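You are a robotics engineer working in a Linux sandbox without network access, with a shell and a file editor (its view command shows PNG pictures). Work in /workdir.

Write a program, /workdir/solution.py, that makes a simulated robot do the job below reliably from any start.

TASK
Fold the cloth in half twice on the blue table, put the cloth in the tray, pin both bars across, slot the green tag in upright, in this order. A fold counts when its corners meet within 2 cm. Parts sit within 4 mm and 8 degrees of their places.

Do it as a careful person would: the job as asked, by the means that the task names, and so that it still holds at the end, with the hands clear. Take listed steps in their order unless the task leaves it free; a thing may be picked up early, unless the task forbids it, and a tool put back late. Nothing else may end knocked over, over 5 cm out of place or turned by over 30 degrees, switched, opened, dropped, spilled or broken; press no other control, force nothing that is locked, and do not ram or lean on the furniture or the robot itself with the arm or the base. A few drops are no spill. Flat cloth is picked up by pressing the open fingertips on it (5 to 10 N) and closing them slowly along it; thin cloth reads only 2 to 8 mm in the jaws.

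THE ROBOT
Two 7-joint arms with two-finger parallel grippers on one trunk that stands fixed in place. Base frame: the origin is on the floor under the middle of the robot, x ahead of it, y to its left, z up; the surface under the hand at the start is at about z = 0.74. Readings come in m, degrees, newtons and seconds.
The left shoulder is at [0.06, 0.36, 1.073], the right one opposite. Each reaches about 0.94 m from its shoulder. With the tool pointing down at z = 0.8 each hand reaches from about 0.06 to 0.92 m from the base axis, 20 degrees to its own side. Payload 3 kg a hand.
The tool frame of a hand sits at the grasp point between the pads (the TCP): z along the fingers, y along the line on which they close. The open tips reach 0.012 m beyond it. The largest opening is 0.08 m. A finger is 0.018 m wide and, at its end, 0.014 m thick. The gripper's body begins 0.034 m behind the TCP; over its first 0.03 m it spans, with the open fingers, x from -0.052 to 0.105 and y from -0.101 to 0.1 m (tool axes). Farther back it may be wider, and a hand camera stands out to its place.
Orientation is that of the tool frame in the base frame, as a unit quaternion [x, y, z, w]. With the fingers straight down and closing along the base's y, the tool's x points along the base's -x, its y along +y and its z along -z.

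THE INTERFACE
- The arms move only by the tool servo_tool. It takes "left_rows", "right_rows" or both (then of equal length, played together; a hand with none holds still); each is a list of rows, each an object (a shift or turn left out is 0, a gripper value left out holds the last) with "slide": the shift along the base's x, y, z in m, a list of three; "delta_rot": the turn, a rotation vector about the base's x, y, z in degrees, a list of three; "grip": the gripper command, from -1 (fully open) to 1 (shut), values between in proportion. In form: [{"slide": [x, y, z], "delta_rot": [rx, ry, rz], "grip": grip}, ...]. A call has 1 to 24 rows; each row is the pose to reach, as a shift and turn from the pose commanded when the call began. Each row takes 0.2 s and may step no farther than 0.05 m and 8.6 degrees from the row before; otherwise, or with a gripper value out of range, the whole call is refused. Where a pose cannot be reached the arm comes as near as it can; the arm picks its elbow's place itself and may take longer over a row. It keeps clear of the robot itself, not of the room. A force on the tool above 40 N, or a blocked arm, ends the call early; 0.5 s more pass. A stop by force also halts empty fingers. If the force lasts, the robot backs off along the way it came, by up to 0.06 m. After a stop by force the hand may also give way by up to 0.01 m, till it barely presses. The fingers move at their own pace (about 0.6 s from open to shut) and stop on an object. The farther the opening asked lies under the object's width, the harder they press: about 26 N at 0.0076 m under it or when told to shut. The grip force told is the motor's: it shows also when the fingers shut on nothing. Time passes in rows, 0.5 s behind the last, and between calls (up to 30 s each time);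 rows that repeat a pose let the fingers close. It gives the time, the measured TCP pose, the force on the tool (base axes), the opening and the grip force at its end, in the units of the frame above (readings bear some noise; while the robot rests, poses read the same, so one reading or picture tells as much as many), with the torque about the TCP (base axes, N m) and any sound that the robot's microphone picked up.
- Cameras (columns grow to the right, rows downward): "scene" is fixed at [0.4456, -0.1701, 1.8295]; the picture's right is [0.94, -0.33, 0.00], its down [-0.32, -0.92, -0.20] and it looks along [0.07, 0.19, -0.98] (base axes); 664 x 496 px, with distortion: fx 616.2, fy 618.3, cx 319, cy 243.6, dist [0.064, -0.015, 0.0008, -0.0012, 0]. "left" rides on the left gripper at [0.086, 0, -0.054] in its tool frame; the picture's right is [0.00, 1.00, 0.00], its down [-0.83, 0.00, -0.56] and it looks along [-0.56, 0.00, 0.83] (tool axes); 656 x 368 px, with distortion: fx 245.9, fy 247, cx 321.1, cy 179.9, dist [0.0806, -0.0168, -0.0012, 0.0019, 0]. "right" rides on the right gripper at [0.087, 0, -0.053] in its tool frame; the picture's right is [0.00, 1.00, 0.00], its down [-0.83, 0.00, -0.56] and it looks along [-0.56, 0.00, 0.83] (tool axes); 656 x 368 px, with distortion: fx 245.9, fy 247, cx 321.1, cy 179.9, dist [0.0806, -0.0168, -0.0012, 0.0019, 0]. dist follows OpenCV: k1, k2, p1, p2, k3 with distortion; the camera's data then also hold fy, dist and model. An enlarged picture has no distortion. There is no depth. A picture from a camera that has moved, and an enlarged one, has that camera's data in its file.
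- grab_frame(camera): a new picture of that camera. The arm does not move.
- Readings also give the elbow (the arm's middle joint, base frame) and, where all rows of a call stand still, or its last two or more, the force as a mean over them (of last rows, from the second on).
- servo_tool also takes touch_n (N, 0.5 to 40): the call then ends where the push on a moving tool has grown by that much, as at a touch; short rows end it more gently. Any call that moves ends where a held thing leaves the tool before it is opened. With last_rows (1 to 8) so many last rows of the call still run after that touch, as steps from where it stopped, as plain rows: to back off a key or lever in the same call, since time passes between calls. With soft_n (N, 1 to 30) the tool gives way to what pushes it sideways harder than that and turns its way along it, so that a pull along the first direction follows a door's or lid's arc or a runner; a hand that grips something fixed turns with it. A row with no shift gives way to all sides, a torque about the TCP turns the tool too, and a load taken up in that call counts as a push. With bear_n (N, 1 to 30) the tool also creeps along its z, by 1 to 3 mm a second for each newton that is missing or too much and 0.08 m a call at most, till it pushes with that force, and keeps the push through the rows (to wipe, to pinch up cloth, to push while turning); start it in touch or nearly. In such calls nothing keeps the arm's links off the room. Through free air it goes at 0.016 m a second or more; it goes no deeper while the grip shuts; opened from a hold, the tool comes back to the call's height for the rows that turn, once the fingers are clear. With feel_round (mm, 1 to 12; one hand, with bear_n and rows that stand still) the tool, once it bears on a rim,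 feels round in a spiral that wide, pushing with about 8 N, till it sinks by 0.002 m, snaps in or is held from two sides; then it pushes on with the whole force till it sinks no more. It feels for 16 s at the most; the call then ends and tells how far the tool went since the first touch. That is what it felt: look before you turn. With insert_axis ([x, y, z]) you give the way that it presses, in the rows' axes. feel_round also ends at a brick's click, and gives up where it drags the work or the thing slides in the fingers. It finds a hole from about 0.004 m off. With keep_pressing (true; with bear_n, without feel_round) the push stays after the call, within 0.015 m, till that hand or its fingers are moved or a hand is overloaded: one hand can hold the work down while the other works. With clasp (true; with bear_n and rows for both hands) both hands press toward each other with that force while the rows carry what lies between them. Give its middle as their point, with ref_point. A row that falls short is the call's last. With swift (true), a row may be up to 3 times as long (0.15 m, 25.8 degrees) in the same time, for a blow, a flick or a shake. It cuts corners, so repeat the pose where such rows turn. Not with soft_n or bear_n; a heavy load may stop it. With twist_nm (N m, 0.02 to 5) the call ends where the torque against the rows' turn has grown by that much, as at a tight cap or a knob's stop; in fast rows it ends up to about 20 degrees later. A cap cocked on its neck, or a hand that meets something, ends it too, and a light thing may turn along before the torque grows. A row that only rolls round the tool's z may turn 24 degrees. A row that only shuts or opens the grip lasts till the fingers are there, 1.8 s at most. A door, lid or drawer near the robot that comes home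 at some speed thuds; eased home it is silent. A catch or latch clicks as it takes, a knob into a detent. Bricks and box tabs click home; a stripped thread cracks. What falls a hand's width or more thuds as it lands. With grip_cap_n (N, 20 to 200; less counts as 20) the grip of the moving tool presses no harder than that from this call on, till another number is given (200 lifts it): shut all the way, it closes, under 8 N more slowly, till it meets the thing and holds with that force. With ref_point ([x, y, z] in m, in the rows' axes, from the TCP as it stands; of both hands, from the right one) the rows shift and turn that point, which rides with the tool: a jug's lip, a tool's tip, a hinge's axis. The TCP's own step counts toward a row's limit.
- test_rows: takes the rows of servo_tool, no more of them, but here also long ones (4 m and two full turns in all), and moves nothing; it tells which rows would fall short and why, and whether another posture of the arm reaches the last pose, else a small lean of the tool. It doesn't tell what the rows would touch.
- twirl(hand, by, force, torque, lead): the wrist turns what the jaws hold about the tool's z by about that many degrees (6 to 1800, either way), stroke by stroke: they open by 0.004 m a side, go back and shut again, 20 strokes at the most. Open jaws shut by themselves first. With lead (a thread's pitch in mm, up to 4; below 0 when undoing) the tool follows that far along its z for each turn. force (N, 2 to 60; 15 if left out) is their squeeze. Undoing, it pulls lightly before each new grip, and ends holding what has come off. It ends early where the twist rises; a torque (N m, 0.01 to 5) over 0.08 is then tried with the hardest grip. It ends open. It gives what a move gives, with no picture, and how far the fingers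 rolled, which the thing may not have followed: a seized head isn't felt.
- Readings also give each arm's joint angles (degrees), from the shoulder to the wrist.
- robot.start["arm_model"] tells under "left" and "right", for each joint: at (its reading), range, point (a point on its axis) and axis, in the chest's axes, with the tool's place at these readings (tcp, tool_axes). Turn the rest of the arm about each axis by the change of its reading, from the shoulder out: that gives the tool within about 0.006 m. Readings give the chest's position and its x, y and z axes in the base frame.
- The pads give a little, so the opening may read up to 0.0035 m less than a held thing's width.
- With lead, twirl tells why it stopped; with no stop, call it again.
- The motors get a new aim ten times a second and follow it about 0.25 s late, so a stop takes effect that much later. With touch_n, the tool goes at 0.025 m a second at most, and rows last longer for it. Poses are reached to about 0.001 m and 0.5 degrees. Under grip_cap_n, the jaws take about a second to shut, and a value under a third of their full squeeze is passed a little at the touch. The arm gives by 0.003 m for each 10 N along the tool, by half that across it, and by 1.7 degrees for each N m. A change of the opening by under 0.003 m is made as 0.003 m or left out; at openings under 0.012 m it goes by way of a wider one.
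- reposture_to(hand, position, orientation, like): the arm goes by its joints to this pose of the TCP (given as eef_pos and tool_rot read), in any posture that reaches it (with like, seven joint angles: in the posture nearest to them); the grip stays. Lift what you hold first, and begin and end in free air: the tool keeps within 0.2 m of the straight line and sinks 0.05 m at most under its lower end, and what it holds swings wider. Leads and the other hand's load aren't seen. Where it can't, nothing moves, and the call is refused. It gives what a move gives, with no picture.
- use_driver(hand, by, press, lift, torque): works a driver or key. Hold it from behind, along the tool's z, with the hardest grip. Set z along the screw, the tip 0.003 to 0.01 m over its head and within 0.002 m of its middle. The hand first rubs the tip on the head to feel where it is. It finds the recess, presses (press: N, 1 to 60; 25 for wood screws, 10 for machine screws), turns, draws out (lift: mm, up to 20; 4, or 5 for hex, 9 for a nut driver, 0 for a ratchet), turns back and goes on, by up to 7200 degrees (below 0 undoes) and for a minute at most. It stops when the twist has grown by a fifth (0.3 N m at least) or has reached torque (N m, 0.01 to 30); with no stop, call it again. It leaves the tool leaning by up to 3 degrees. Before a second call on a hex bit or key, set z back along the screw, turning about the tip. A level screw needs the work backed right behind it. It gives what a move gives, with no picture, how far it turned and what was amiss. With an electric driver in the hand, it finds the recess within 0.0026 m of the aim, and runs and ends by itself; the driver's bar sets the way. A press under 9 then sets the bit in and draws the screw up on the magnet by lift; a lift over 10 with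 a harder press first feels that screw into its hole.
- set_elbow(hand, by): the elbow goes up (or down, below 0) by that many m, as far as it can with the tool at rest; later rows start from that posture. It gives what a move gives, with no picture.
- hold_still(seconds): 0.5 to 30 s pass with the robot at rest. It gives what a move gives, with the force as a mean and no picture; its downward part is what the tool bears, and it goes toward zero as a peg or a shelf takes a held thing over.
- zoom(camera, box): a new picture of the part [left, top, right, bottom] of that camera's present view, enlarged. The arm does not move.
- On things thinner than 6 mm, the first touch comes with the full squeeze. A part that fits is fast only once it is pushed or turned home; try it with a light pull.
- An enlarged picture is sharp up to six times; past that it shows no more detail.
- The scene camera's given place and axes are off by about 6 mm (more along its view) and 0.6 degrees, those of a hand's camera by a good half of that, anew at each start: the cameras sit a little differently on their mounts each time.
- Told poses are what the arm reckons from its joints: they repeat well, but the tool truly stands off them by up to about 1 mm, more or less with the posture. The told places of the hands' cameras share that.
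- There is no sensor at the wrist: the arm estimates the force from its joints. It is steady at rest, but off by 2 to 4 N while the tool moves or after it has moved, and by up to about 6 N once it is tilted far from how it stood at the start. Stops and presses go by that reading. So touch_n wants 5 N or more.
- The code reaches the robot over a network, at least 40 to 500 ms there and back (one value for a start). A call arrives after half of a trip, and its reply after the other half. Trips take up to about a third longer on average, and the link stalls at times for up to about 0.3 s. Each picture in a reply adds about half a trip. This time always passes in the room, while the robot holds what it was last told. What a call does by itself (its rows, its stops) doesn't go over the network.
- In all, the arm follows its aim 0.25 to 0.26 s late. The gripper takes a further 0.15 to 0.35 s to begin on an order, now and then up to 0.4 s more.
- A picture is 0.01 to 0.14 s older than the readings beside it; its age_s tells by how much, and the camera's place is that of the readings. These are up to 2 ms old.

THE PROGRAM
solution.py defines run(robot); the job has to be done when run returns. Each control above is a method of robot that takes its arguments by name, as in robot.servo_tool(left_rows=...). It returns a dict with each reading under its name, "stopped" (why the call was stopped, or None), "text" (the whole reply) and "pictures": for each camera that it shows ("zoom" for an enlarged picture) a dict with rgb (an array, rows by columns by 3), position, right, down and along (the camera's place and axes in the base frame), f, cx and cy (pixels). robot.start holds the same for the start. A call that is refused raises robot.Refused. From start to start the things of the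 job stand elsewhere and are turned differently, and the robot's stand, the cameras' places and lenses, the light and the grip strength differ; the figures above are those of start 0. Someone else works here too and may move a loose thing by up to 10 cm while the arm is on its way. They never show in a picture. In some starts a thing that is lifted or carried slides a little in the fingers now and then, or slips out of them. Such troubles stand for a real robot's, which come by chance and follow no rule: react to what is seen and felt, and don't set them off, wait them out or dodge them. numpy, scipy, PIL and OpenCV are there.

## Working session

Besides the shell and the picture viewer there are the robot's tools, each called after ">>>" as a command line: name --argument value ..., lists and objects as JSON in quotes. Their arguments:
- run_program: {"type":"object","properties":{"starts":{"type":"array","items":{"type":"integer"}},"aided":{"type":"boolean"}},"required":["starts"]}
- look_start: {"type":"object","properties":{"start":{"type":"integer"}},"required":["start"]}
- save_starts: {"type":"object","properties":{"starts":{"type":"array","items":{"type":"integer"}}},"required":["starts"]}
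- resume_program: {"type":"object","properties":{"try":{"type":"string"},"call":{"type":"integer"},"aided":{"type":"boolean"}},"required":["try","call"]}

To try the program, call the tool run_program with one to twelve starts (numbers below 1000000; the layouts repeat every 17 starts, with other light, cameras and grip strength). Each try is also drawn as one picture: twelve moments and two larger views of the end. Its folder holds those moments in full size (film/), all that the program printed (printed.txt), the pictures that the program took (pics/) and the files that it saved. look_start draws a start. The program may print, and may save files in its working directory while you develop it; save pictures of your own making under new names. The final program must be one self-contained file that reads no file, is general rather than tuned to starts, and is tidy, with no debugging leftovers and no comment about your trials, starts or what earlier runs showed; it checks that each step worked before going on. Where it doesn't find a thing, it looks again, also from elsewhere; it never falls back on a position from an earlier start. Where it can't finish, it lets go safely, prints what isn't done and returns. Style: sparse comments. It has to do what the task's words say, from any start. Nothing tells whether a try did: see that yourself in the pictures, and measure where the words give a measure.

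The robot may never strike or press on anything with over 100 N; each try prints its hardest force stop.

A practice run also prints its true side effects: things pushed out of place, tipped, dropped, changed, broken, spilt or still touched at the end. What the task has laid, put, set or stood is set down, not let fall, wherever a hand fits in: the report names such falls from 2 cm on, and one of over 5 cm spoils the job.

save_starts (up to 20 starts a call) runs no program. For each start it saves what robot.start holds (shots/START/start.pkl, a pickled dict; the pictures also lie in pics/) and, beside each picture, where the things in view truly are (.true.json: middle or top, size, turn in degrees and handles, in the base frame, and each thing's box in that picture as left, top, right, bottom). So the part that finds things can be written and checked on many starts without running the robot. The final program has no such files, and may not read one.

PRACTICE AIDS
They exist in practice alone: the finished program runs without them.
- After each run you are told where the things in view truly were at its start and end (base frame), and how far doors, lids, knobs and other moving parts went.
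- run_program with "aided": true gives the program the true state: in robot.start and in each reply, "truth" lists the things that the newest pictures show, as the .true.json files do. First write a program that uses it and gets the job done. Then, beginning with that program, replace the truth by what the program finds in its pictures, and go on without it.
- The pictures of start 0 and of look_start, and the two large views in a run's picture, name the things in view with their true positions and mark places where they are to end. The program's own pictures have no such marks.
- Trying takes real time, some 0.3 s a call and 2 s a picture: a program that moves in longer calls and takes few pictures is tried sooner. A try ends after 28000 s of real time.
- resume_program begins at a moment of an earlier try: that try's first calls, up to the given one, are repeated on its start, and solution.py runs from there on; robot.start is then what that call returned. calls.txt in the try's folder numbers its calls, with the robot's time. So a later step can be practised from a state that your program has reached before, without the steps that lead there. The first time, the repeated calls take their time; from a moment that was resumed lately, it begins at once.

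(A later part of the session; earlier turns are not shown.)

```bash
cd /workdir && cat src/e_job.py
```

```text
class Job:
    def __init__(self, robot):
        self.arms = Arms(robot)
        self.corner = self.cloth = self.tray = self.tag = self.rod = self.leg = self.back_tip = self.hem = None
        self.bars = []
        self.offset, self.aim = ROD_GRIP, vec(0.001, -0.002)
        self.to_do = ["fold the cloth twice", "put it in the tray", "pin both bars", "slot the green tag"]

    def spot(self, x, y, z):
        """A place measured from the table's near right corner."""
        return level(self.corner + vec(x, y, 0), z)

    def attempt(self, step, *hands, tries=4):
        """Repeats a step till it works; after a mishap the hands let go and draw back."""
        for _ in range(tries):
            try:
                return step()
            except Mishap as mishap:
                trouble = mishap
                note("MISHAP", step.__name__, mishap)  # dbg
                self.arms.let_go(*hands)
                for hand in hands:
                    self.arms.settle(hand)
        raise GiveUp(trouble)

    # Finding things

    def overviews(self, middle):
        """Wide views of the table: the scene camera's first, then the hands'."""
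        arms = self.arms
        arms.home(*HANDS)
        yield arms.view("scene")
        for hand, yaw, offset in (("right", 0, -0.1), ("left", 0, 0.15), ("right", 50, 0), ("left", -50, 0)):
            view = arms.look(hand, level(middle + offset * Y, TABLE), yaw, 10, 0.48)
            arms.home(hand)
            yield view

    def survey(self):
        middle = vec(0.6, 0, TABLE)
        for view in self.overviews(middle):
            self.cloth = self.cloth or find_cloth(view, middle - 0.1 * Y, 0.25)
            self.tray = self.tray or find_tray(view, middle + 0.2 * Y, 0.25)
            green = find_green(view, level(middle + 0.15 * X, TAG_TOP), 0.25)
            self.tag = self.tag if green is None else (green.mean(0), 90)
            if self.cloth and self.tray and self.tag:
                return
        raise GiveUp("the cloth, the tray and the green tag were not all found")

    def calibrate(self, hand):
        """Corrects the hand's camera by three views of the open cloth; gives the last, widest one."""
        arms, side = self.arms, SIDE[hand]
        for _ in range(3):
            middle = self.cloth[0]
            end = middle + side * 0.1 * Y
            views = [arms.look(hand, end, -160 * side, 0, 0.27), arms.look(hand, end, -90 * side, 10, 0.19),
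                     arms.look(hand, middle - 0.02 * X, 0, 8, 0.42)]
            self.cloth = find_cloth(views[-1], middle, 0.12) or self.cloth
            mount = find_mount(views, *self.cloth)
            note("mount", hand, mount is not None and (np.degrees(mount[:3]), mount[3:] * 1000))  # dbg
            if mount is not None:
                arms.mount[hand] = mount
                return views[-1]
        raise GiveUp(f"the {hand} camera could not be checked on the cloth")

    def locate_corner(self, view):
        for yaw, distance in ((0, 0.36), (40, 0.46), (-30, 0.5)):
            self.corner = find_table(view)
            if self.corner is not None:
                return
            view = self.arms.look("right", self.cloth[0] - vec(0.1, 0.15, 0), yaw, 5, distance)
        raise GiveUp("the table's corner is not to be seen")

    def prepare(self):
        self.survey()
        self.calibrate("left")
        self.arms.home("left")
        view = self.calibrate("right")
        self.locate_corner(view)
        self.bars = find_bars(view, self.spot(0.38, 0.2, TABLE), 0.2)
        check(self, "survey")  # dbg

    def locate_tray(self, hand):
        for yaw, distance in ((90, 0.33), (90, 0.42), (30, 0.45)):
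            for _ in range(2):
                guess = self.tray[0]
                found = find_tray(self.arms.look(hand, guess, -SIDE[hand] * yaw, 5, distance), guess, 0.13)
                if not found:
                    break
                self.tray = found
                check(self, "tray")  # dbg
                if np.linalg.norm(found[0] - guess) < 0.03:
                    return
        raise GiveUp("the tray is not to be seen")

    def locate_bar(self, guess, yaw=0):
        """The nearest loose bar's middle and heading, whether its holes face up, and any other one in sight."""
        views = [(guess, yaw, 0.28), (guess, yaw, 0.42), (guess, 60, 0.36),
                 (self.spot(0.25, 0.2, TABLE), 0, 0.45), (self.spot(0.25, 0.5, TABLE), 50, 0.45)]
        doubted = False
        for target, yaw, distance in views:
            for _ in range(3):
                view = self.arms.look("right", target, yaw, 5, distance, width=0.08)
                loose = [bar for bar in find_bars(view, target, 0.2) if gap_to(bar[0], self.tray, TRAY) > 0]
                if not loose:
                    break
                nearest, *others = sorted(loose, key=lambda bar: bar[0][0])
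                self.bars = others or [bar for bar in self.bars if gap_to(bar[0], nearest, BAR) > 0.01]
                if np.linalg.norm(nearest[0] - target) < 0.05 and distance < 0.3:
                    bar = refine_bar(view, *nearest)
                    if bar or doubted:
                        check(self, "bar", *(bar or nearest))  # dbg
                        return *(bar or nearest), bool(bar), others
                    note("MISHAP no holes")  # dbg
                    doubted, yaw = True, 45 - yaw
                target, distance = nearest[0], 0.28
        raise GiveUp("a bar is not to be seen")

    def locate_rod(self):
        """Finds the bar that lies under the cloth by its bare end; False if that shows no hole."""
        middle, course = self.rod
        self.arms.home("left")
        for yaw, distance in ((course, 0.28), (course, 0.36), (course + 40, 0.3)):
            found = find_rod(self.arms.look("right", middle, yaw, 5, distance, width=0.08), middle, course)
            if found:
                self.rod = found
                check(self, "bar", *found)  # dbg
                return True
        return False

    def locate_tag(self, hand, guess):
        """The green tag's place and heading, and whether it stands upright."""
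        wide = [(self.spot(0.25, y, TAG_TOP), 0.4) for y in (0.3, 0.5)]
        for target, distance in [(guess, 0.2), (guess, 0.32), *wide]:
            for _ in range(3):
                view = self.arms.look(hand, level(target, TAG_TOP), 0, -5, distance, width=0.08)
                green = find_green(view, level(target, TAG_TOP), 0.25)
                if green is None:
                    break
                place = green.mean(0)
                if distance < 0.3 and np.linalg.norm((place - target)[:2]) < 0.03:
                    fallen = find_fallen_tag(view, place)
                    if fallen:
                        # Only a tag that lies flat keeps its outline when seen from elsewhere.
                        again = find_fallen_tag(self.arms.look(hand, fallen[0], -50 * SIDE[hand], -5, 0.25), place)
                        fallen = fallen if again and np.linalg.norm(again[0] - fallen[0]) < 0.012 else None
                    found = fallen or find_tag(view, place)
                    note("REL tag", found, bool(fallen), [(t["centre"], t["yaw"], t["tilt"]) for t in truths("green tag")])  # dbg
                    if found:
                        return *found, not fallen
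                target, distance = place, 0.2
        raise GiveUp("the green tag is not to be seen")

    def cloth_ends(self, width):
        """Brings each hand over its end of the cloth, which may be rucked up; gives the middles of those ends."""
        arms = self.arms
        for length in CLOTH[1] * vec(1, 0.9, 0.75, 0.75, 0.6):
            middle, yaw = self.cloth
            along = heading(yaw + 90)
            for hand in HANDS:
                arms.rise(hand, 0.85)
            arms.move({hand: (level(middle + SIDE[hand] * 0.15 * along, 0.86), opposed(hand, yaw + 90, 5))
                       for hand in HANDS}, width=0.08, rest=1)
            views = {hand: arms.view(hand) for hand in HANDS}
            ends = {hand: find_cloth_end(views[hand], middle + SIDE[hand] * length / 2 * along,
                                         SIDE[hand] * along, width) for hand in HANDS}
            check(self, "ends", ends)  # dbg
            if all(end is not None for end in ends.values()):
                self.cloth = (ends["left"] + ends["right"]) / 2, bearing(ends["left"] - ends["right"]) - 90
                return ends
            arms.home("left")
            self.cloth = find_cloth(arms.look("right", middle, 0, 8, 0.42), middle, 0.15, width) or self.cloth
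        raise GiveUp("the cloth does not lie as it should")

    # Handling the bars

    def choose_grip(self, middle, course, others, offsets):
        """How far short of a bar's middle the hand can reach it and has room, if anywhere."""
        along, across = heading(course), heading(course + 90)
        tags = self.tag[0] - TAG[0] / 2 * Y + np.outer([0, 0.06], X)
        for offset in offsets:
            point = level(middle - offset * along, BAR_GRIP)
            tips = point + np.outer([-0.023, 0.023], across)
            room = [gap_to(tags, (point - 0.027 * along, course), (0.19, 0.23)),
                    gap_to(tips, self.tray, TRAY), *(gap_to(tips, bar, BAR) for bar in others)]
            if np.min(room) > 0.008 and stretch("right", point, facing(course, BAR_PITCH)) < STRETCH:
                return offset
        return None

    def way_out(self, middle, course):
        """How far a bar has to go back along itself to be clear of the tags."""
        tip = middle + BAR[0] / 2 * heading(course) - self.tag[0]
        return min(0.24, max(tip[1] + 0.095, 0) / max(heading(course)[1], 0.5)) * (tip[0] > -0.09)

    def draw_bar(self, middle, course):
        """Slides a bar that cannot be gripped into the open, with both fingertips pressed on its end."""
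        arms, along, way = self.arms, heading(course), self.way_out(middle, course)
        point = level(middle - 0.095 * along, TABLE + BAR_HEIGHT)
        clear = point - way * along
        beyond = np.linalg.norm((clear - SHOULDER["right"])[:2]) - 0.74
        goal = clear + max(beyond, 0.06 - way, 0) * unit(self.spot(0.2, 0.08, point[2]) - clear)
        far = max(point, clear, key=lambda at: np.linalg.norm(at - SHOULDER["right"])) + 0.01 * X
        position, turn = leaning("right", far + 0.012 * Z, facing(wrap(course - 90, 180)), far, along, 26)
        position += point - far
        self.bars.insert(0, (middle + goal - point, course))
        arms.go("right", position + 0.08 * Z, turn, width=0.02)
        arms.go("right", position + 0.015 * Z, step=0.02)
        arms.go("right", position - 0.003 * Z, step=0.003, touch_n=6)
        arms.grip(["right"], [None] * 4, bear_n=6)
        if arms.place("right")[2] < position[2] - 0.005:
            raise Mishap("the bar was missed")
        arms.trace(["right"], [clear - point, goal - point], 0.006, bear_n=6)
        arms.rise("right", 0.88)

    def close_on_bar(self, point, turn, width, thickness=BAR[1]):
        arms = self.arms
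        arms.rise("right", point[2] + 0.07)
        arms.go("right", point + 0.07 * Z, turn, width=width)
        arms.go("right", point + 0.025 * Z, step=0.015)
        if not arms.lower("right", point):
            raise Mishap("the fingers met something above the bar")
        arms.grip(["right"], [0], grip_cap_n=200)
        if abs(arms.width("right") - thickness) > 0.004:
            raise Mishap("the bar was missed")

    def tip_bar(self, middle, course):
        """Rights a bar that lies on its side: the jaws centre it, then a fingertip draws its top edge over."""
        arms, across = self.arms, heading(course + 90)
        across *= np.copysign(1, (self.spot(0.2, 0.2, TABLE) - middle) @ across)
        self.bars.insert(0, (middle, course))
        self.close_on_bar(level(middle, BAR_GRIP), facing(course), 0.04, BAR_HEIGHT)
        arms.grip(["right"], [0.04, 0.04])
        arms.trace(["right"], [0.026 * Z, 0.026 * Z - 0.0155 * across], 0.005)
        arms.shift(["right"], -0.012 * Z, step=0.003, touch_n=5)
        arms.trace(["right"], [0.02 * across], 0.0015, bear_n=4)

    def bar_slide(self):
        """How far the held bar lies ahead of its place in the right hand, judged by its near hole."""
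        position, turn = self.arms.pose("right")
        frame = turn * facing(0, BAR_PITCH).inv()
        expected = position + frame.apply(vec(self.offset - HOLE, 0, TABLE + BAR_HEIGHT - BAR_GRIP))
        hole = find_hole(self.arms.view("right", fingers=False), expected, frame.apply(X), frame.apply(Y))
        note("in hand", None if hole is None else frame.inv().apply(hole - expected) * 1000)  # dbg
        check(self, "held", "right")  # dbg
        return np.inf if hole is None else (hole - expected) @ frame.apply(X)

    def set_bar_down(self, middle, course):
        """Carries the held bar low over the table, and lays it with its middle at the given place."""
        arms = self.arms
        position, turn = arms.pose("right")
        point = level(middle - self.offset * heading(course), BAR_GRIP)
        self.bars.insert(0, (level(middle, TABLE + BAR_HEIGHT), course))
        turn = spin(Z, course - yaw_of(turn)) * turn
        arms.go("right", self.spot(0.16, 0.2, max(position[2], 0.86)), turn, step=0.03)
        arms.settle("right", 12)
        arms.go("right", level(point, position[2]), step=0.03)
        arms.go("right", point + 0.03 * Z, step=0.02)
        arms.lower("right", point)
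        arms.grip(["right"], [0.04])
        arms.trace(["right"], [0.025 * Z, 0.06 * heading(course) + 0.105 * Z], 0.025)

    def take_bar(self):
        """Lifts a loose bar by its near end and brings it round the tags into the open.

        Gives the slide that the camera reads for a bar that has not slid.
        """
        arms = self.arms
        for _ in range(6):
            guess = min((bar[0] for bar in self.bars), key=lambda at: at[0], default=self.spot(0.38, 0.2, TABLE))
            middle, course, flat, others = self.locate_bar(guess)
            course = 65 + wrap(course - 65, 180)
            self.offset = self.choose_grip(middle, course, others, (ROD_GRIP, 0.1) if flat else (0,))
            note("grip", self.offset, others)  # dbg
            if self.offset is None:
                self.draw_bar(middle, course)
            elif not flat:
                self.tip_bar(middle, course)
            else:
                break
        else:
            raise GiveUp("a bar lies where it cannot be gripped")
        self.bars.insert(0, (middle, course))
        point = level(middle - self.offset * heading(course), BAR_GRIP)
        self.close_on_bar(point, facing(course, BAR_PITCH), 0.033)
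        slide = self.bar_slide()
        if abs(slide) > 0.008:
            raise Mishap("the bar was moved")
        try:
            arms.shift(["right"], 0.04 * Z, step=0.01)
            arms.trace(["right"], [-self.way_out(middle, course) * heading(course),
< truncated lines 292-567 >
...ead
                return
        raise GiveUp("the hem is not seen where it was laid")

    def lay_back_leg(self, floor):
        """Lands the back leg behind the front one's hem, and trails it nearly up to there."""
        arms, length, hem = self.arms, LEGS - self.leg, self.hem.mean(0)
        position, (along, ahead) = arms.place("right"), self.rod_axes()
        say(self, "hover")  # dbg
        start = ((hem - position) @ ahead - 0.023) * ahead + (floor + length + 0.012 - position[2]) * Z
        side = np.clip((hem - position) @ along - self.back_tip + self.aim[1], -0.026, 0.02) * along
        note("REL hem", ((self.hem - position) @ np.array([ahead, along]).T * 1000).round().tolist(), "side", round(side @ along * 1000))  # dbg
        arms.trace(HANDS, [start, start + side], 0.01)
        self.trail(length, floor, 0.026)
        say(self, "trailed")  # dbg

    def lay(self, floor, room=np.inf):
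        """Lays the hanging cloth down folded; leaning the fold forward draws the upper hem onto the lower one.

        Where the rod has no room to go that far, it draws the hem from higher up and comes back.
        """
        arms, ahead = self.arms, self.rod_axes()[1]
        self.lay_front_leg(floor)
        self.lay_back_leg(floor)
        position, excess = arms.place("right"), self.leg - FRONT_LEG
        excess -= np.clip(excess, -0.0025, 0.0025)
        taut = self.hem.mean(0) @ ahead + 0.1045 - 1.5 * excess + self.aim[0] / 2
        short = max(taut - room, 0)
        stations = [(position @ ahead, 0.08), (taut - 0.008 + 0.2 * short, 0.08), (min(taut - 0.008, room), 0.08),
                    (taut - short, 0.068)]
        arms.trace(HANDS, [max(x - position @ ahead, 0) * ahead + (TABLE + z - position[2]) * Z for x, z in stations])
        note("REL short", round(short * 1000))  # dbg
        arms.shift(HANDS, -0.014 * Z, step=0.005, touch_n=8)
        say(self, "laid")  # dbg
        self.unclamp()

    def corners_meet(self, slack):
        """The left hand looks down on the corners; if they lie apart, the next lay is aimed to make up for it."""
        along, ahead = self.rod_axes()
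        view = self.arms.look("left", self.hem[0] + 0.015 * ahead, bearing(-along), 0, 0.2, True)
        note("HEM", self.hem.tolist())  # dbg
        say(self, "free")  # dbg
        corners = find_corners(view, self.hem, along)
        if corners is None:
            return False
        note("REL estimate", round(np.linalg.norm(corners[:, None] - corners, axis=2).max() * 1000, 1))  # dbg
        if np.linalg.norm(corners[:, None] - corners, axis=2).max() < MEET + slack:
            return True
        miss = np.array([ahead, along])[:, :2] @ (corners[2:].mean(0) - corners[:2].mean(0))
        self.aim -= 0.5 * np.clip(miss - (0.002, -0.001), -0.01, 0.01)
        note("REL aim", self.aim * 1000)  # dbg
        return False

    def fold_crosswise(self):
        """Lays the cloth down from the rod, again if its corners do not meet."""
        arms = self.arms
        for slack in SLACKS:
            self.present_rod()
            arms.swing(HANDS, np.zeros(3), np.clip(0.44 - arms.place("right")[0], -0.04, 0) * X, 0)
            self.lay(TABLE)
            arms.shift(["right"], vec(0.016, 0, -0.025), step=0.012)
            if self.corners_meet(slack):
                return
            arms.home("left")
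            self.attempt(self.take_up, "right")
        raise GiveUp("the cloth's corners do not meet")

    def take_up(self):
        """Lifts the folded cloth with the rod short of the fold, so that the front leg hangs longer."""
        arms = self.arms
        if not arms.holds("right"):
            if not self.locate_rod():
                raise GiveUp("the bar under the cloth is not to be seen")
            self.grip_rod()
        position, (along, ahead) = arms.place("right"), self.rod_axes()
        position = level(position + ((self.hem.mean(0) - position) @ ahead + 0.131) * ahead, TABLE + 0.03)
        self.rod = level(position + self.offset * along, TABLE + BAR_HEIGHT), bearing(along)
        arms.go("right", position, step=0.006)
        self.lift_rod(HANG)

    def lift_rod(self, height):
        """Lifts the rod on a curve back over the corners, which then have least way to slide."""
        arms, (along, ahead) = self.arms, self.rod_axes()
        overhang = (self.hem.mean(0) - arms.place("right")) @ along - EDGE + 0.005
        arms.shift(["right"], np.clip(overhang, -0.02, 0.03) * along, step=0.006)
        say(self, "pushed")  # dbg
        rise = (height - arms.place("right")[2]) * Z
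        curve = (0.12, 0), (0.4, 0.05), (0.72, 0.11), (1, 0.13)
        arms.trace(["right"], [share * rise - back * ahead for share, back in curve])

    def lay_in_tray(self):
        arms = self.arms
        for _ in range(3):
            middle, yaw = self.tray
            goal = level(middle + spin(Z, yaw).apply(vec(-0.112, 0.065 - EDGE, 0)), HANG + 0.02)
            arms.swing(HANDS, arms.place("right"), goal, yaw + 90 - yaw_of(arms.turn("right")))
            seen = find_tray(arms.view("left"), middle, 0.13)
            note("REL tray now", seen and (seen[0] - middle) * 1000)  # dbg
            if not seen or np.linalg.norm(seen[0] - middle) < 0.01:
                break
            self.tray = seen
        self.lay(TABLE + 0.004, middle @ self.rod_axes()[1] + PINS[1] - 0.02)
        note("REL rod in tray", np.round((arms.place("right") - middle) * 1000))  # dbg

    def stow(self):
        """Moves the folded cloth into the tray, again if the corners do not meet there, and draws the rod out."""
        arms = self.arms
        arms.home("left")
        self.attempt(self.take_up, "right")
        self.locate_tray("left")
        for slack in SLACKS:
            self.present_rod()
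            self.lay_in_tray()
            if self.corners_meet(slack):
                break
            arms.home("left")
            self.lift_rod(HANG + 0.02)
        else:
            raise GiveUp("the cloth's corners do not meet in the tray")
        arms.shift(["right"], -0.19 * self.rod_axes()[0], step=0.012)
        if not self.corners_meet(0.01):
            raise GiveUp("the fold came apart as the bar was drawn out")
        arms.home("left")

    # Pinning and tagging

    def push_home(self, hand, seat, loose, play):
        """Lowers the held part into its seat; if it lands on a rim, it is tried all round, first along `loose`."""
        arms, height = self.arms, self.arms.place(hand)[2]
        for i, j in sorted(product(range(-2, 3), range(-1, 2)), key=lambda hop: hop[0] ** 2 + 1.5 * hop[1] ** 2):
            point = seat + 0.003 * (i * loose + j * np.cross(Z, loose))
            arms.rise(hand, height)
            arms.go(hand, level(point, height), rest=1)
            arms.lower(hand, point - 0.002 * Z, 0.003, 6)
            note("seat", (arms.place(hand) - seat) * 1000)  # dbg
            if arms.place(hand)[2] < seat[2] + play:
                return point
        return None

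    def seat_bar(self, pins, still):
        """Sets the held bar on the pair of pins that stands this far from the tray's middle."""
        arms = self.arms
        self.locate_tray("left")
        arms.home("left")
        middle, course = self.tray[0] + pins * heading(self.tray[1]), self.tray[1] + 90
        along, turn = heading(course), facing(course, BAR_PITCH)
        seat = level(middle - self.offset * along, BAR_GRIP + RIM - TABLE)
        arms.go("right", level(arms.place("right"), seat[2] + 0.045), turn)
        arms.go("right", seat + 0.045 * Z, rest=1)
        slide = self.bar_slide() - still
        if abs(slide) < 0.008:
            arms.go("right", seat - slide * along + 0.028 * Z, step=0.01)
            point = self.push_home("right", seat - slide * along, along, 0.004)
            if point is not None:
                arms.grip(["right"], [0.034, 0.034])
                middle = level(point + (self.offset + slide) * along, RIM)
                if is_pinned(arms.look("right", middle, course - 90, -10, 0.27, width=0.08), middle, course):
                    return
                self.close_on_bar(point, turn, 0.04)
            arms.rise("right", seat[2] + 0.045)
        self.set_bar_down(self.spot(0.1, 0.21, TABLE), 90)
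        raise Mishap("the bar did not go onto its pins")

    def locate_stray(self, pins):
        """A bar that lies on the tray, other than one pinned earlier; seen from straight above, as it may lean."""
        def astray(middle, course):
            line = middle + np.outer(np.linspace(-0.5, 0.5, 11), BAR[0] * heading(course))
            offset = spin(Z, -self.tray[1]).apply(middle - self.tray[0])
            note("REL stray", offset, course, gap_to(line, self.tray, TRAY).min())  # dbg
            pinned = (pins != PINS[0] and outside(offset[0] - PINS[0], offset[1], (0.03, 0.1)) < 0
                      and abs(wrap(course - self.tray[1] - 90, 180)) < 8)
            return not pinned and gap_to(line, self.tray, TRAY).min() < 0

        stray = self.tray[0] - 0.05 * Y, 90
        for _ in range(2):
            view = self.arms.look("left", stray[0], 0, 25, 0.33, width=0.08)
            self.tray = find_tray(view, self.tray[0], 0.13) or self.tray
            stray = next((bar for bar in find_bars(view, stray[0], 0.15, RIM) if astray(*bar)), None)
            if not stray:
                break
        return stray

    def clear_tray(self, pins):
        """Lifts a bar that has fallen on the tray by its middle, whose height is felt, and lays it in the open."""
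        arms, stray = self.arms, self.locate_stray(pins)
        if stray:
            middle, course = stray
            arms.go("left", level(middle, 0.86), facing(wrap(course + 90, 180) - 90), width=0)
            arms.lower("left", level(middle, TABLE + 0.02), 0.003, 5)
            top = arms.place("left") - 0.012 * Z
            arms.shift(["left"], 0.02 * Z)
            arms.grip(["left"], [0.045])
            arms.lower("left", top)
            arms.grip(["left"], [0], grip_cap_n=200)
            if not arms.holds("left"):
                raise Mishap("the bar was missed")
            arms.rise("left", 0.88)
            self.bars.insert(0, (self.spot(0.1, 0.21, TABLE + BAR_HEIGHT), 90))
            arms.go("left", level(self.bars[0][0], 0.88), facing(-90), step=0.03)
            arms.let_go("left")
        arms.home("left")

    def pin_bar(self, pins):
        still = self.take_bar()
        try:
            self.seat_bar(pins, still)
        except Mishap:
            self.arms.let_go("right")
            self.arms.home("right")
            self.attempt(lambda: self.clear_tray(pins), "left")
            raise

    def pin_bars(self):
        with suppress(Mishap):
            self.set_bar_down(self.spot(0.1, 0.21, TABLE), 90)
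        for pins in PINS:
            self.attempt(lambda: self.pin_bar(pins), "right", tries=7)

    def take_standing_tag(self, hand, top, course):
        """Lifts the tag by its faces; gives the hand's shift and turn over a pocket that faces the robot."""
        arms, yaw = self.arms, -90 * SIDE[hand]
        arms.go(hand, top + 0.05 * Z, facing(yaw + wrap(course - 90, 180)), width=0.03)
        arms.lower(hand, level(top, TAG_GRIP), force=6)
        arms.grip([hand], [0.012, 0])
        if not 0.001 < arms.width(hand) < 2 * TAG_THICKNESS:
            raise Mishap("the tag was missed")
        arms.shift([hand], 0.06 * Z, step=0.008)
        return np.zeros(3), facing(yaw)

    def take_fallen_tag(self, middle, course):
        """Slides the tag into the open, and there takes it by its edges with the hand leaning forward."""
        arms, clearing = self.arms, self.spot(0.15, 0.2, TABLE)
        for _ in range(4):
            if np.linalg.norm(middle - clearing) < 0.05 and abs(course) < 30:
                break
            arms.go("right", middle + 0.1 * Z, facing(90), width=0)
            arms.go("right", middle + 0.03 * Z, step=0.02)
            arms.go("right", middle + 0.005 * Z, step=0.003, touch_n=5)
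            arms.grip(["right"], [None] * 4, bear_n=6)
            arms.go("right", level(clearing, arms.place("right")[2]), step=0.006, bear_n=6)
            arms.go("right", arms.place("right"), facing(90 - np.clip(course, -90, 150)), bear_n=6)
            middle, course, _ = self.locate_tag("right", clearing)
        point = middle + 0.023 * heading(course)
        arms.go("right", point + 0.08 * Z, facing(course, 40), width=0.064)
        arms.go("right", point + 0.025 * Z, step=0.02)
        arms.go("right", point + 0.005 * Z, step=0.002, touch_n=5)
        arms.shift(["right"], 0.0015 * Z)
        arms.grip(["right"], [0.056, 0])
        if abs(arms.width("right") - TAG[0]) > 0.005:
            raise Mishap("the tag was missed")
        height = arms.place("right")[2] - TABLE - TAG_THICKNESS / 2
        arms.go("right", level(point, TAG_GRIP + 0.06), step=0.01)
        return -height * X, facing(0, -50)

    def slot_tag(self):
        arms, stand = self.arms, self.tag[0]
        pocket = self.tray[0] + POCKET * heading(self.tray[1])
        hand = min(HANDS, key=lambda h: max(stretch(h, level(p, TAG_GRIP), facing(0)) for p in (stand, pocket)))
        arms.home(*HANDS)
        self.locate_tray(hand)
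        square = spin(Z, self.tray[1])
        pocket = level(self.tray[0] + square.apply(POCKET * X), TAG_GRIP - 0.001)
        place, course, upright = self.locate_tag(hand, stand)
        self.tag = place, course
        if upright:
            shift, turn = self.take_standing_tag(hand, place, course)
        else:
            arms.home(hand)
            hand = "right"
            shift, turn = self.take_fallen_tag(place, course)
        seat, turn, position = pocket + square.apply(shift), square * turn, arms.place(hand)
        arms.go(hand, vec(seat[0] + 0.02, min(position[1], seat[1]), position[2]), turn, step=0.03)
        arms.go(hand, level(seat, position[2]), step=0.03)
        arms.go(hand, seat + 0.055 * Z, step=0.01, rest=2)
        check(self, "held", hand)  # dbg
        if self.push_home(hand, seat, square.apply(X), 0.025) is None:
            arms.rise(hand, position[2])
            arms.go(hand, self.spot(0.15, 0.25, position[2]))
            raise Mishap("the tag did not go into its pocket")
        arms.grip([hand], [arms.width(hand) + 0.018] * 2)
        place, course, upright = self.locate_tag(hand, pocket)
        self.tag = place, course
        if not upright or np.linalg.norm((place - pocket)[:2]) > 0.007:
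            raise Mishap("the tag does not stand in its pocket")

    def work(self):
        self.prepare()
        self.attempt(self.fold_lengthwise, *HANDS)
        self.hang_on_rod()
        self.fold_crosswise()
        self.to_do.pop(0)
        self.stow()
        self.to_do.pop(0)
        self.pin_bars()
        self.to_do.pop(0)
        self.attempt(self.slot_tag, *HANDS, tries=7)
        self.to_do.pop(0)
```

```bash
cd /workdir && sed -n 290,570p src/e_job.py
```

```text
            arms.shift(["right"], 0.04 * Z, step=0.01)
            arms.trace(["right"], [-self.way_out(middle, course) * heading(course),
                                   self.spot(0.16, 0.11, BAR_GRIP) - point], 0.025)
        except Mishap:
            self.bars[0] = level(arms.place("right") + middle - point, middle[2]), course
            raise
        self.bars.pop(0)
        return slide

    # The first fold

    def check_cloth_held(self):
        if not all(0.001 < self.arms.width(hand) < 0.012 for hand in HANDS):
            raise Mishap("the cloth is not in both hands")

    def pinch_midline(self):
        """Gathers both ends of the midline; the jaws stand a little askew, as the cloth's corners do."""
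        arms, empty = self.arms, HANDS
        ends, course = self.cloth_ends(CLOTH[0]), self.cloth[1] + 90
        for width, force in ((0.044, 5), (0.05, 7), (0.056, 8)):
            arms.move({hand: (level(ends[hand] - SIDE[hand] * 0.026 * heading(course), TABLE + 0.022),
                              opposed(hand, course - 12, 5)) for hand in empty}, step=0.025, width=width)
            for hand in empty:
                arms.shift([hand], -0.014 * Z, step=0.002, touch_n=5)
            arms.grip(empty, [width, width, *np.linspace(width, 0, 9), 0, 0], bear_n=force, grip_cap_n=40)
            empty = [hand for hand in HANDS if arms.width(hand) <= 0.001]
            if not empty:
                break
            note("MISHAP midline", empty)  # dbg
            arms.shift(empty, 0.015 * Z)
        self.check_cloth_held()
        arms.move({hand: (arms.place(hand) + 0.045 * Z, opposed(hand, course, 5)) for hand in HANDS}, step=0.012)
        arms.shift(HANDS, 0.085 * Z, step=0.012)
        self.check_cloth_held()

    def pinch_fold(self, ends):
        """Takes the folded strip up again, sliding the fingers up to its fold; a hand that misses goes lower."""
        arms, yaw, empty = self.arms, self.cloth[1], HANDS
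        across, along = heading(yaw), heading(yaw + 90)
        inset = 0.033 if np.linalg.norm(ends["left"] - ends["right"]) > 0.3 else 0.018
        for depth in (0.05, 0.0525, 0.054):
            arms.move({hand: (level(ends[hand] - 0.056 * across - SIDE[hand] * inset * along, TABLE + 0.067),
                              opposed(hand, yaw + 90, 5)) for hand in empty}, width=0.04)
            arms.trace(empty, [-depth * Z, 0.01 * across - depth * Z], 0.01)
            if max(arms.place(hand)[2] for hand in empty) > TABLE + 0.022:
                raise Mishap("the fingers met something on the cloth")
            with suppress(Mishap):
                arms.grip(empty, [0.03, 0.02, 0.01, 0], grip_cap_n=40)
            empty = [hand for hand in HANDS if arms.width(hand) <= 0.001]
            if not empty:
                break
            note("MISHAP pinch", empty)  # dbg
            arms.grip(empty, [0.04])
        self.check_cloth_held()
        arms.trace(HANDS, [0.1 * t * across + 0.123 * (1 - (1 - t) ** 1.3) * Z for t in np.linspace(0.1, 1, 10)], 0.013)
        self.check_cloth_held()
        way = arms.place("left") - arms.place("right")
        slack = (CLOTH[1] - 2 * inset) * unit(way) - way
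        if slack @ way > 0.002:
            arms.move({hand: (arms.place(hand) + SIDE[hand] * 0.45 * slack, arms.turn(hand)) for hand in HANDS},
                      step=0.01)

    def drape(self, middle, yaw):
        """Lays the cloth that hangs by its fold down as a strip, trailing the hems so that none curls."""
        arms, paths = self.arms, {}
        start = level(middle + 0.1 * heading(yaw), TABLE + 0.139)
        arms.swing(HANDS, arms.between(), start, yaw + 90 - bearing(arms.place("left") - arms.between()), pace=3)
        chain = spin(Z, yaw).apply([(0, 0, -0.012), (-0.045, 0, -0.026), (-0.08, 0, -0.037), (-0.15, 0, -0.119)])
        for hand in HANDS:
            paths[hand] = [(*leaning(hand, point, opposed(hand, yaw + 90, 5), point), None)
                           for point in arms.place(hand) + walk(chain, 0.01)]
        self.cloth = middle, yaw
        arms.play(paths)
        arms.grip(HANDS, [0.04, 0.04])
        arms.shift(HANDS, 0.1 * Z, step=0.025)
        strip(self, "draped")  # dbg

    def fold_lengthwise(self):
        self.pinch_midline()
        self.drape(self.spot(0.23, 0.22, TABLE), 0)

    # The second fold

    def lay_out_rod(self):
        """Lays a bar across the table's near edge, to fold the strip over."""
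        self.arms.home("left")
        self.take_bar()
        place = self.spot(*ROD_PLACE)
        self.set_bar_down(place, 0)
        self.arms.settle("right")
        middle, course, flat, _ = self.locate_bar(place - 0.02 * X)
        if not flat or np.linalg.norm(middle - place) > 0.015 or abs(wrap(course, 180)) > 3:
            self.bars.insert(0, (middle, course))
            raise Mishap("the bar does not lie where it was put")
        self.rod = middle, wrap(course, 180)

    def check_rod(self):
        """If the rod no longer lies flat and square at the table's edge, the strip is taken off it for a new start."""
        if self.locate_rod() and abs(self.rod[1]) < 12 and np.linalg.norm(self.rod[0] - self.spot(*ROD_PLACE)) < 0.05:
            return
        note("MISHAP rod", self.rod)  # dbg
        self.attempt(self.clear_strip, *HANDS)
        self.bars.insert(0, self.rod)
        self.attempt(self.lay_out_rod, "right", tries=6)

    def clear_strip(self):
        self.pinch_fold(self.cloth_ends(CLOTH[0] / 2))
        self.drape(self.spot(0.245, 0.22, TABLE), 0)

    def drape_over_rod(self):
        """Lays the strip across the rod, till it lies so nearly right that the rod can make up the rest."""
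        for _ in range(5):
            ends = self.cloth_ends(CLOTH[0] / 2)
            middle, course = self.rod
            miss = spin(Z, -course).apply(self.cloth[0] - middle) - ON_ROD
            note("REL strip miss", np.round(miss[:2] * 1000, 1), "yaw", round(self.cloth[1] - course, 1))  # dbg
            if -0.025 < miss[0] < 0.022 and abs(miss[1]) < 0.04 and abs(self.cloth[1] - course) < 15:
                return
            self.pinch_fold(ends)
            V = globals().get("VAR", {}).pop("off", (0, 0, 0)); middle = middle + vec(V[0], V[1], 0) / 1000; course += V[2]  # dbg
            self.drape(middle + spin(Z, course).apply(ON_ROD + 0.003 * X), course)
            self.check_rod()
        raise GiveUp("the strip does not come to lie over the bar")

    def square_rod(self):
        """Slides the held rod to its place under the strip, as each new pinch would shift the fold."""
        (middle, course), yaw = self.rod, self.cloth[1]
        goal = level(self.cloth[0] - spin(Z, yaw).apply(ON_ROD), middle[2])
        if np.linalg.norm(goal - middle) > 0.008 or abs(yaw - course) > 3:
            self.rod = goal, yaw
            self.arms.swing(["right"], middle, goal + 0.002 * Z, yaw - course, step=0.004, pace=1.5)
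            strip(self, "squared")  # dbg

    def rod_axes(self):
        """The way the held rod points, and the way that the cloth is laid down across it."""
        course = yaw_of(self.arms.turn("right"))
        return heading(course), heading(course - 90)

    def leg_tip(self, side, length):
        """Where a leg's corners hang, if it is that long and that far ahead of the rod."""
        along, ahead = self.rod_axes()
        return self.arms.place("right") + EDGE * along + side * ahead - length * Z

    def level_rod(self):
        """Tilts the right hand till the rod, which may have sagged in the fingers, is level."""
        arms, length = self.arms, self.offset + BAR[0] / 2
        position, (along, ahead) = arms.place("right"), self.rod_axes()
        tip = position + length * along + (TABLE - BAR_GRIP) * Z
        arms.grip(["left"], [0.06, 0.06])
        arms.rise("left", position[2] + 0.03)
        arms.go("left", position + (SPAN + 0.17) * along + 0.04 * Z, facing(bearing(-along), BAR_PITCH))
        for _ in range(4):
            sag = find_sag(arms.look("left", tip - 0.09 * Z, bearing(-along), -30, 0.24), tip, ahead)
            note("REL sag", round(sag * 1000, 1))  # dbg
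            check(self, "held", "right")  # dbg
            if abs(sag) < 0.004:
                return
            arms.go("right", position, spin(ahead, np.clip(np.degrees(sag / length), -2, 8)) * arms.turn("right"))
        raise Mishap("the rod does not come level")

    def measure_leg(self):
        """How far the front leg hangs below the hand, by a low view and one from above."""
        arms, usual = self.arms, self.leg_tip(0.019, 0.198)
        position, (along, _) = arms.place("right"), self.rod_axes()
        views = [arms.look("left", usual, bearing(-along), -30, 0.26, True)]
        say(self, "A")  # dbg
        arms.go("left", position + (SPAN + 0.11) * along + 0.03 * Z, facing(bearing(-along), BAR_PITCH))
        arms.go("left", position + SPAN * along + 0.03 * Z, rest=2)
        views.append(arms.zoom("left", usual))
        tips = [find_leg_tip(view, usual, along) for view in views]
        slopes = [(tip - view.eye) @ along / (view.eye - tip)[2] for tip, view in zip(tips, views)]
        length = (position - usual)[2] + (tips[1] - tips[0]) @ along / (slopes[0] - slopes[1])
        note("REL leg", round(length * 1000, 1))  # dbg
        if not 0.15 < length < 0.25:
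            raise Mishap("the cloth does not hang as it should")
        return length

    def clamp(self):
        """Levels the rod and measures the cloth on it; then the left hand grips the rod through the cloth."""
        arms = self.arms
        self.level_rod()
        self.leg = self.measure_leg()
        arms.shift(["left"], -0.026 * Z, step=0.013)
        arms.grip(["left"], [*np.repeat([0.048, 0.04, 0.035, 0.031, 0.028], 2), 0], grip_cap_n=40)
        if abs(arms.width("left") - BAR[1] - 0.003) > 0.005:
            raise Mishap("the left hand missed the rod")
        usual, along = self.leg_tip(-0.025, LEGS - self.leg), self.rod_axes()[0]
        self.back_tip = (find_leg_tip(arms.zoom("left", usual), usual, along) - arms.place("right")) @ along
        say(self, "C")  # dbg
        note("REL back", np.round(self.back_tip * 1000, 1))  # dbg

    def unclamp(self):
        arms, along = self.arms, self.rod_axes()[0]
        arms.grip(["left"], [0.044])
        arms.trace(["left"], [0.014 * along + 0.02 * Z, 0.07 * along + 0.09 * Z], 0.025)

    def grip_rod(self):
        arms = self.arms
        middle, course = self.rod
        self.offset = ROD_GRIP
        point, turn = level(middle - ROD_GRIP * heading(course), BAR_GRIP), facing(course, BAR_PITCH)
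        arms.home("left")
        arms.go("right", level(middle + 0.07 * heading(course), 0.92), turn, width=0.04)
        arms.settle("right")
        self.close_on_bar(point, turn, 0.04)
        if abs(self.bar_slide()) > 0.008:
            raise Mishap("the rod was moved")

    def stroke_fold(self):
        """Strokes the fold back along the rod, lest the upper layer creep out over the lower one when lifted."""
        arms, (middle, course) = self.arms, self.rod
        along = heading(course)
        start = level(middle + ((self.cloth[0] - middle) @ along - 0.028) * along, TABLE + 0.035)
        arms.home("left")
        arms.go("right", level(start, 0.88), facing(course, BAR_PITCH), width=0)
        arms.settle("right")
        arms.go("right", start + 0.025 * Z, step=0.02)
        arms.trace(["right"], [-0.025 * Z, -0.025 * Z - 0.039 * along], 0.004)
        arms.rise("right", 0.84)
        strip(self, "dragged")  # dbg

    def hoist(self):
        """Grips and lifts the rod; if it slips out high up, the strip lies bunched round it and is lifted as it is."""
        arms = self.arms
        for _ in range(3):
            self.grip_rod()
            self.square_rod()
            with suppress(Mishap):
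                return arms.go("right", level(arms.place("right"), HANG), step=0.012)
            bunched = arms.place("right")[2] > TABLE + 0.075
            note("MISHAP hoist", bunched)  # dbg
            arms.let_go("right")
            if not bunched or not self.locate_rod():
                break
        raise Mishap("the rod was not lifted")

    def lift_strip(self):
        """Lifts the rod with the strip hanging over it."""
        self.drape_over_rod()
        try:
            self.stroke_fold()
            self.hoist()
        except Mishap:
            self.arms.let_go("right")
            self.check_rod()
            raise

    def present_rod(self):
        """Brings the cloth on the rod over the bare table, where the left hand takes the rod's tip."""
        position, turn = self.arms.pose("right")
        self.arms.swing(["right"], position, self.spot(0.09, 0.13, position[2]), 90 - yaw_of(turn), pace=5)
        self.arms.settle("right", 12)
        say(self, "turned")  # dbg
        self.attempt(self.clamp)

    def hang_on_rod(self):
        self.attempt(self.lay_out_rod, "right", tries=6)
        self.attempt(self.lift_strip, *HANDS)
        self.arms.swing(["right"], np.zeros(3), 0.12 * X, 0)
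        self.arms.settle("right", 12)

    def trail(self, length, floor, depth):
        """Lands a hanging leg and drags it, sinking by that depth, till its hem lies flat."""
        ahead = self.rod_axes()[1]
        touch = (floor + length - self.arms.place("right")[2]) * Z
        self.arms.trace(HANDS, touch + np.array([0.009 * Z, 0.04 * ahead - 0.58 * depth * Z, 0.07 * ahead - depth * Z]))

    def lay_front_leg(self, floor):
        arms, (along, ahead) = self.arms, self.rod_axes()
        self.trail(self.leg, floor, 0.019 if self.leg > 0.186 else 0.015)
        say(self, "drag")  # dbg
        for pull in (0.012, 0.045, 0.06):
            # Going back keeps the other leg from hanging in front of the hem.
            arms.trace(HANDS, [pull * ahead, (pull - 0.046) * ahead], 0.01)
            near = level(self.leg_tip(0, 0), floor + 0.001)
            hem = find_hem(arms.zoom("left", near), near, along)
            if hem is not None:
                self.hem = hem + HEM_CREEP * ahead
                return
        raise GiveUp("the hem is not seen where it was laid")
```

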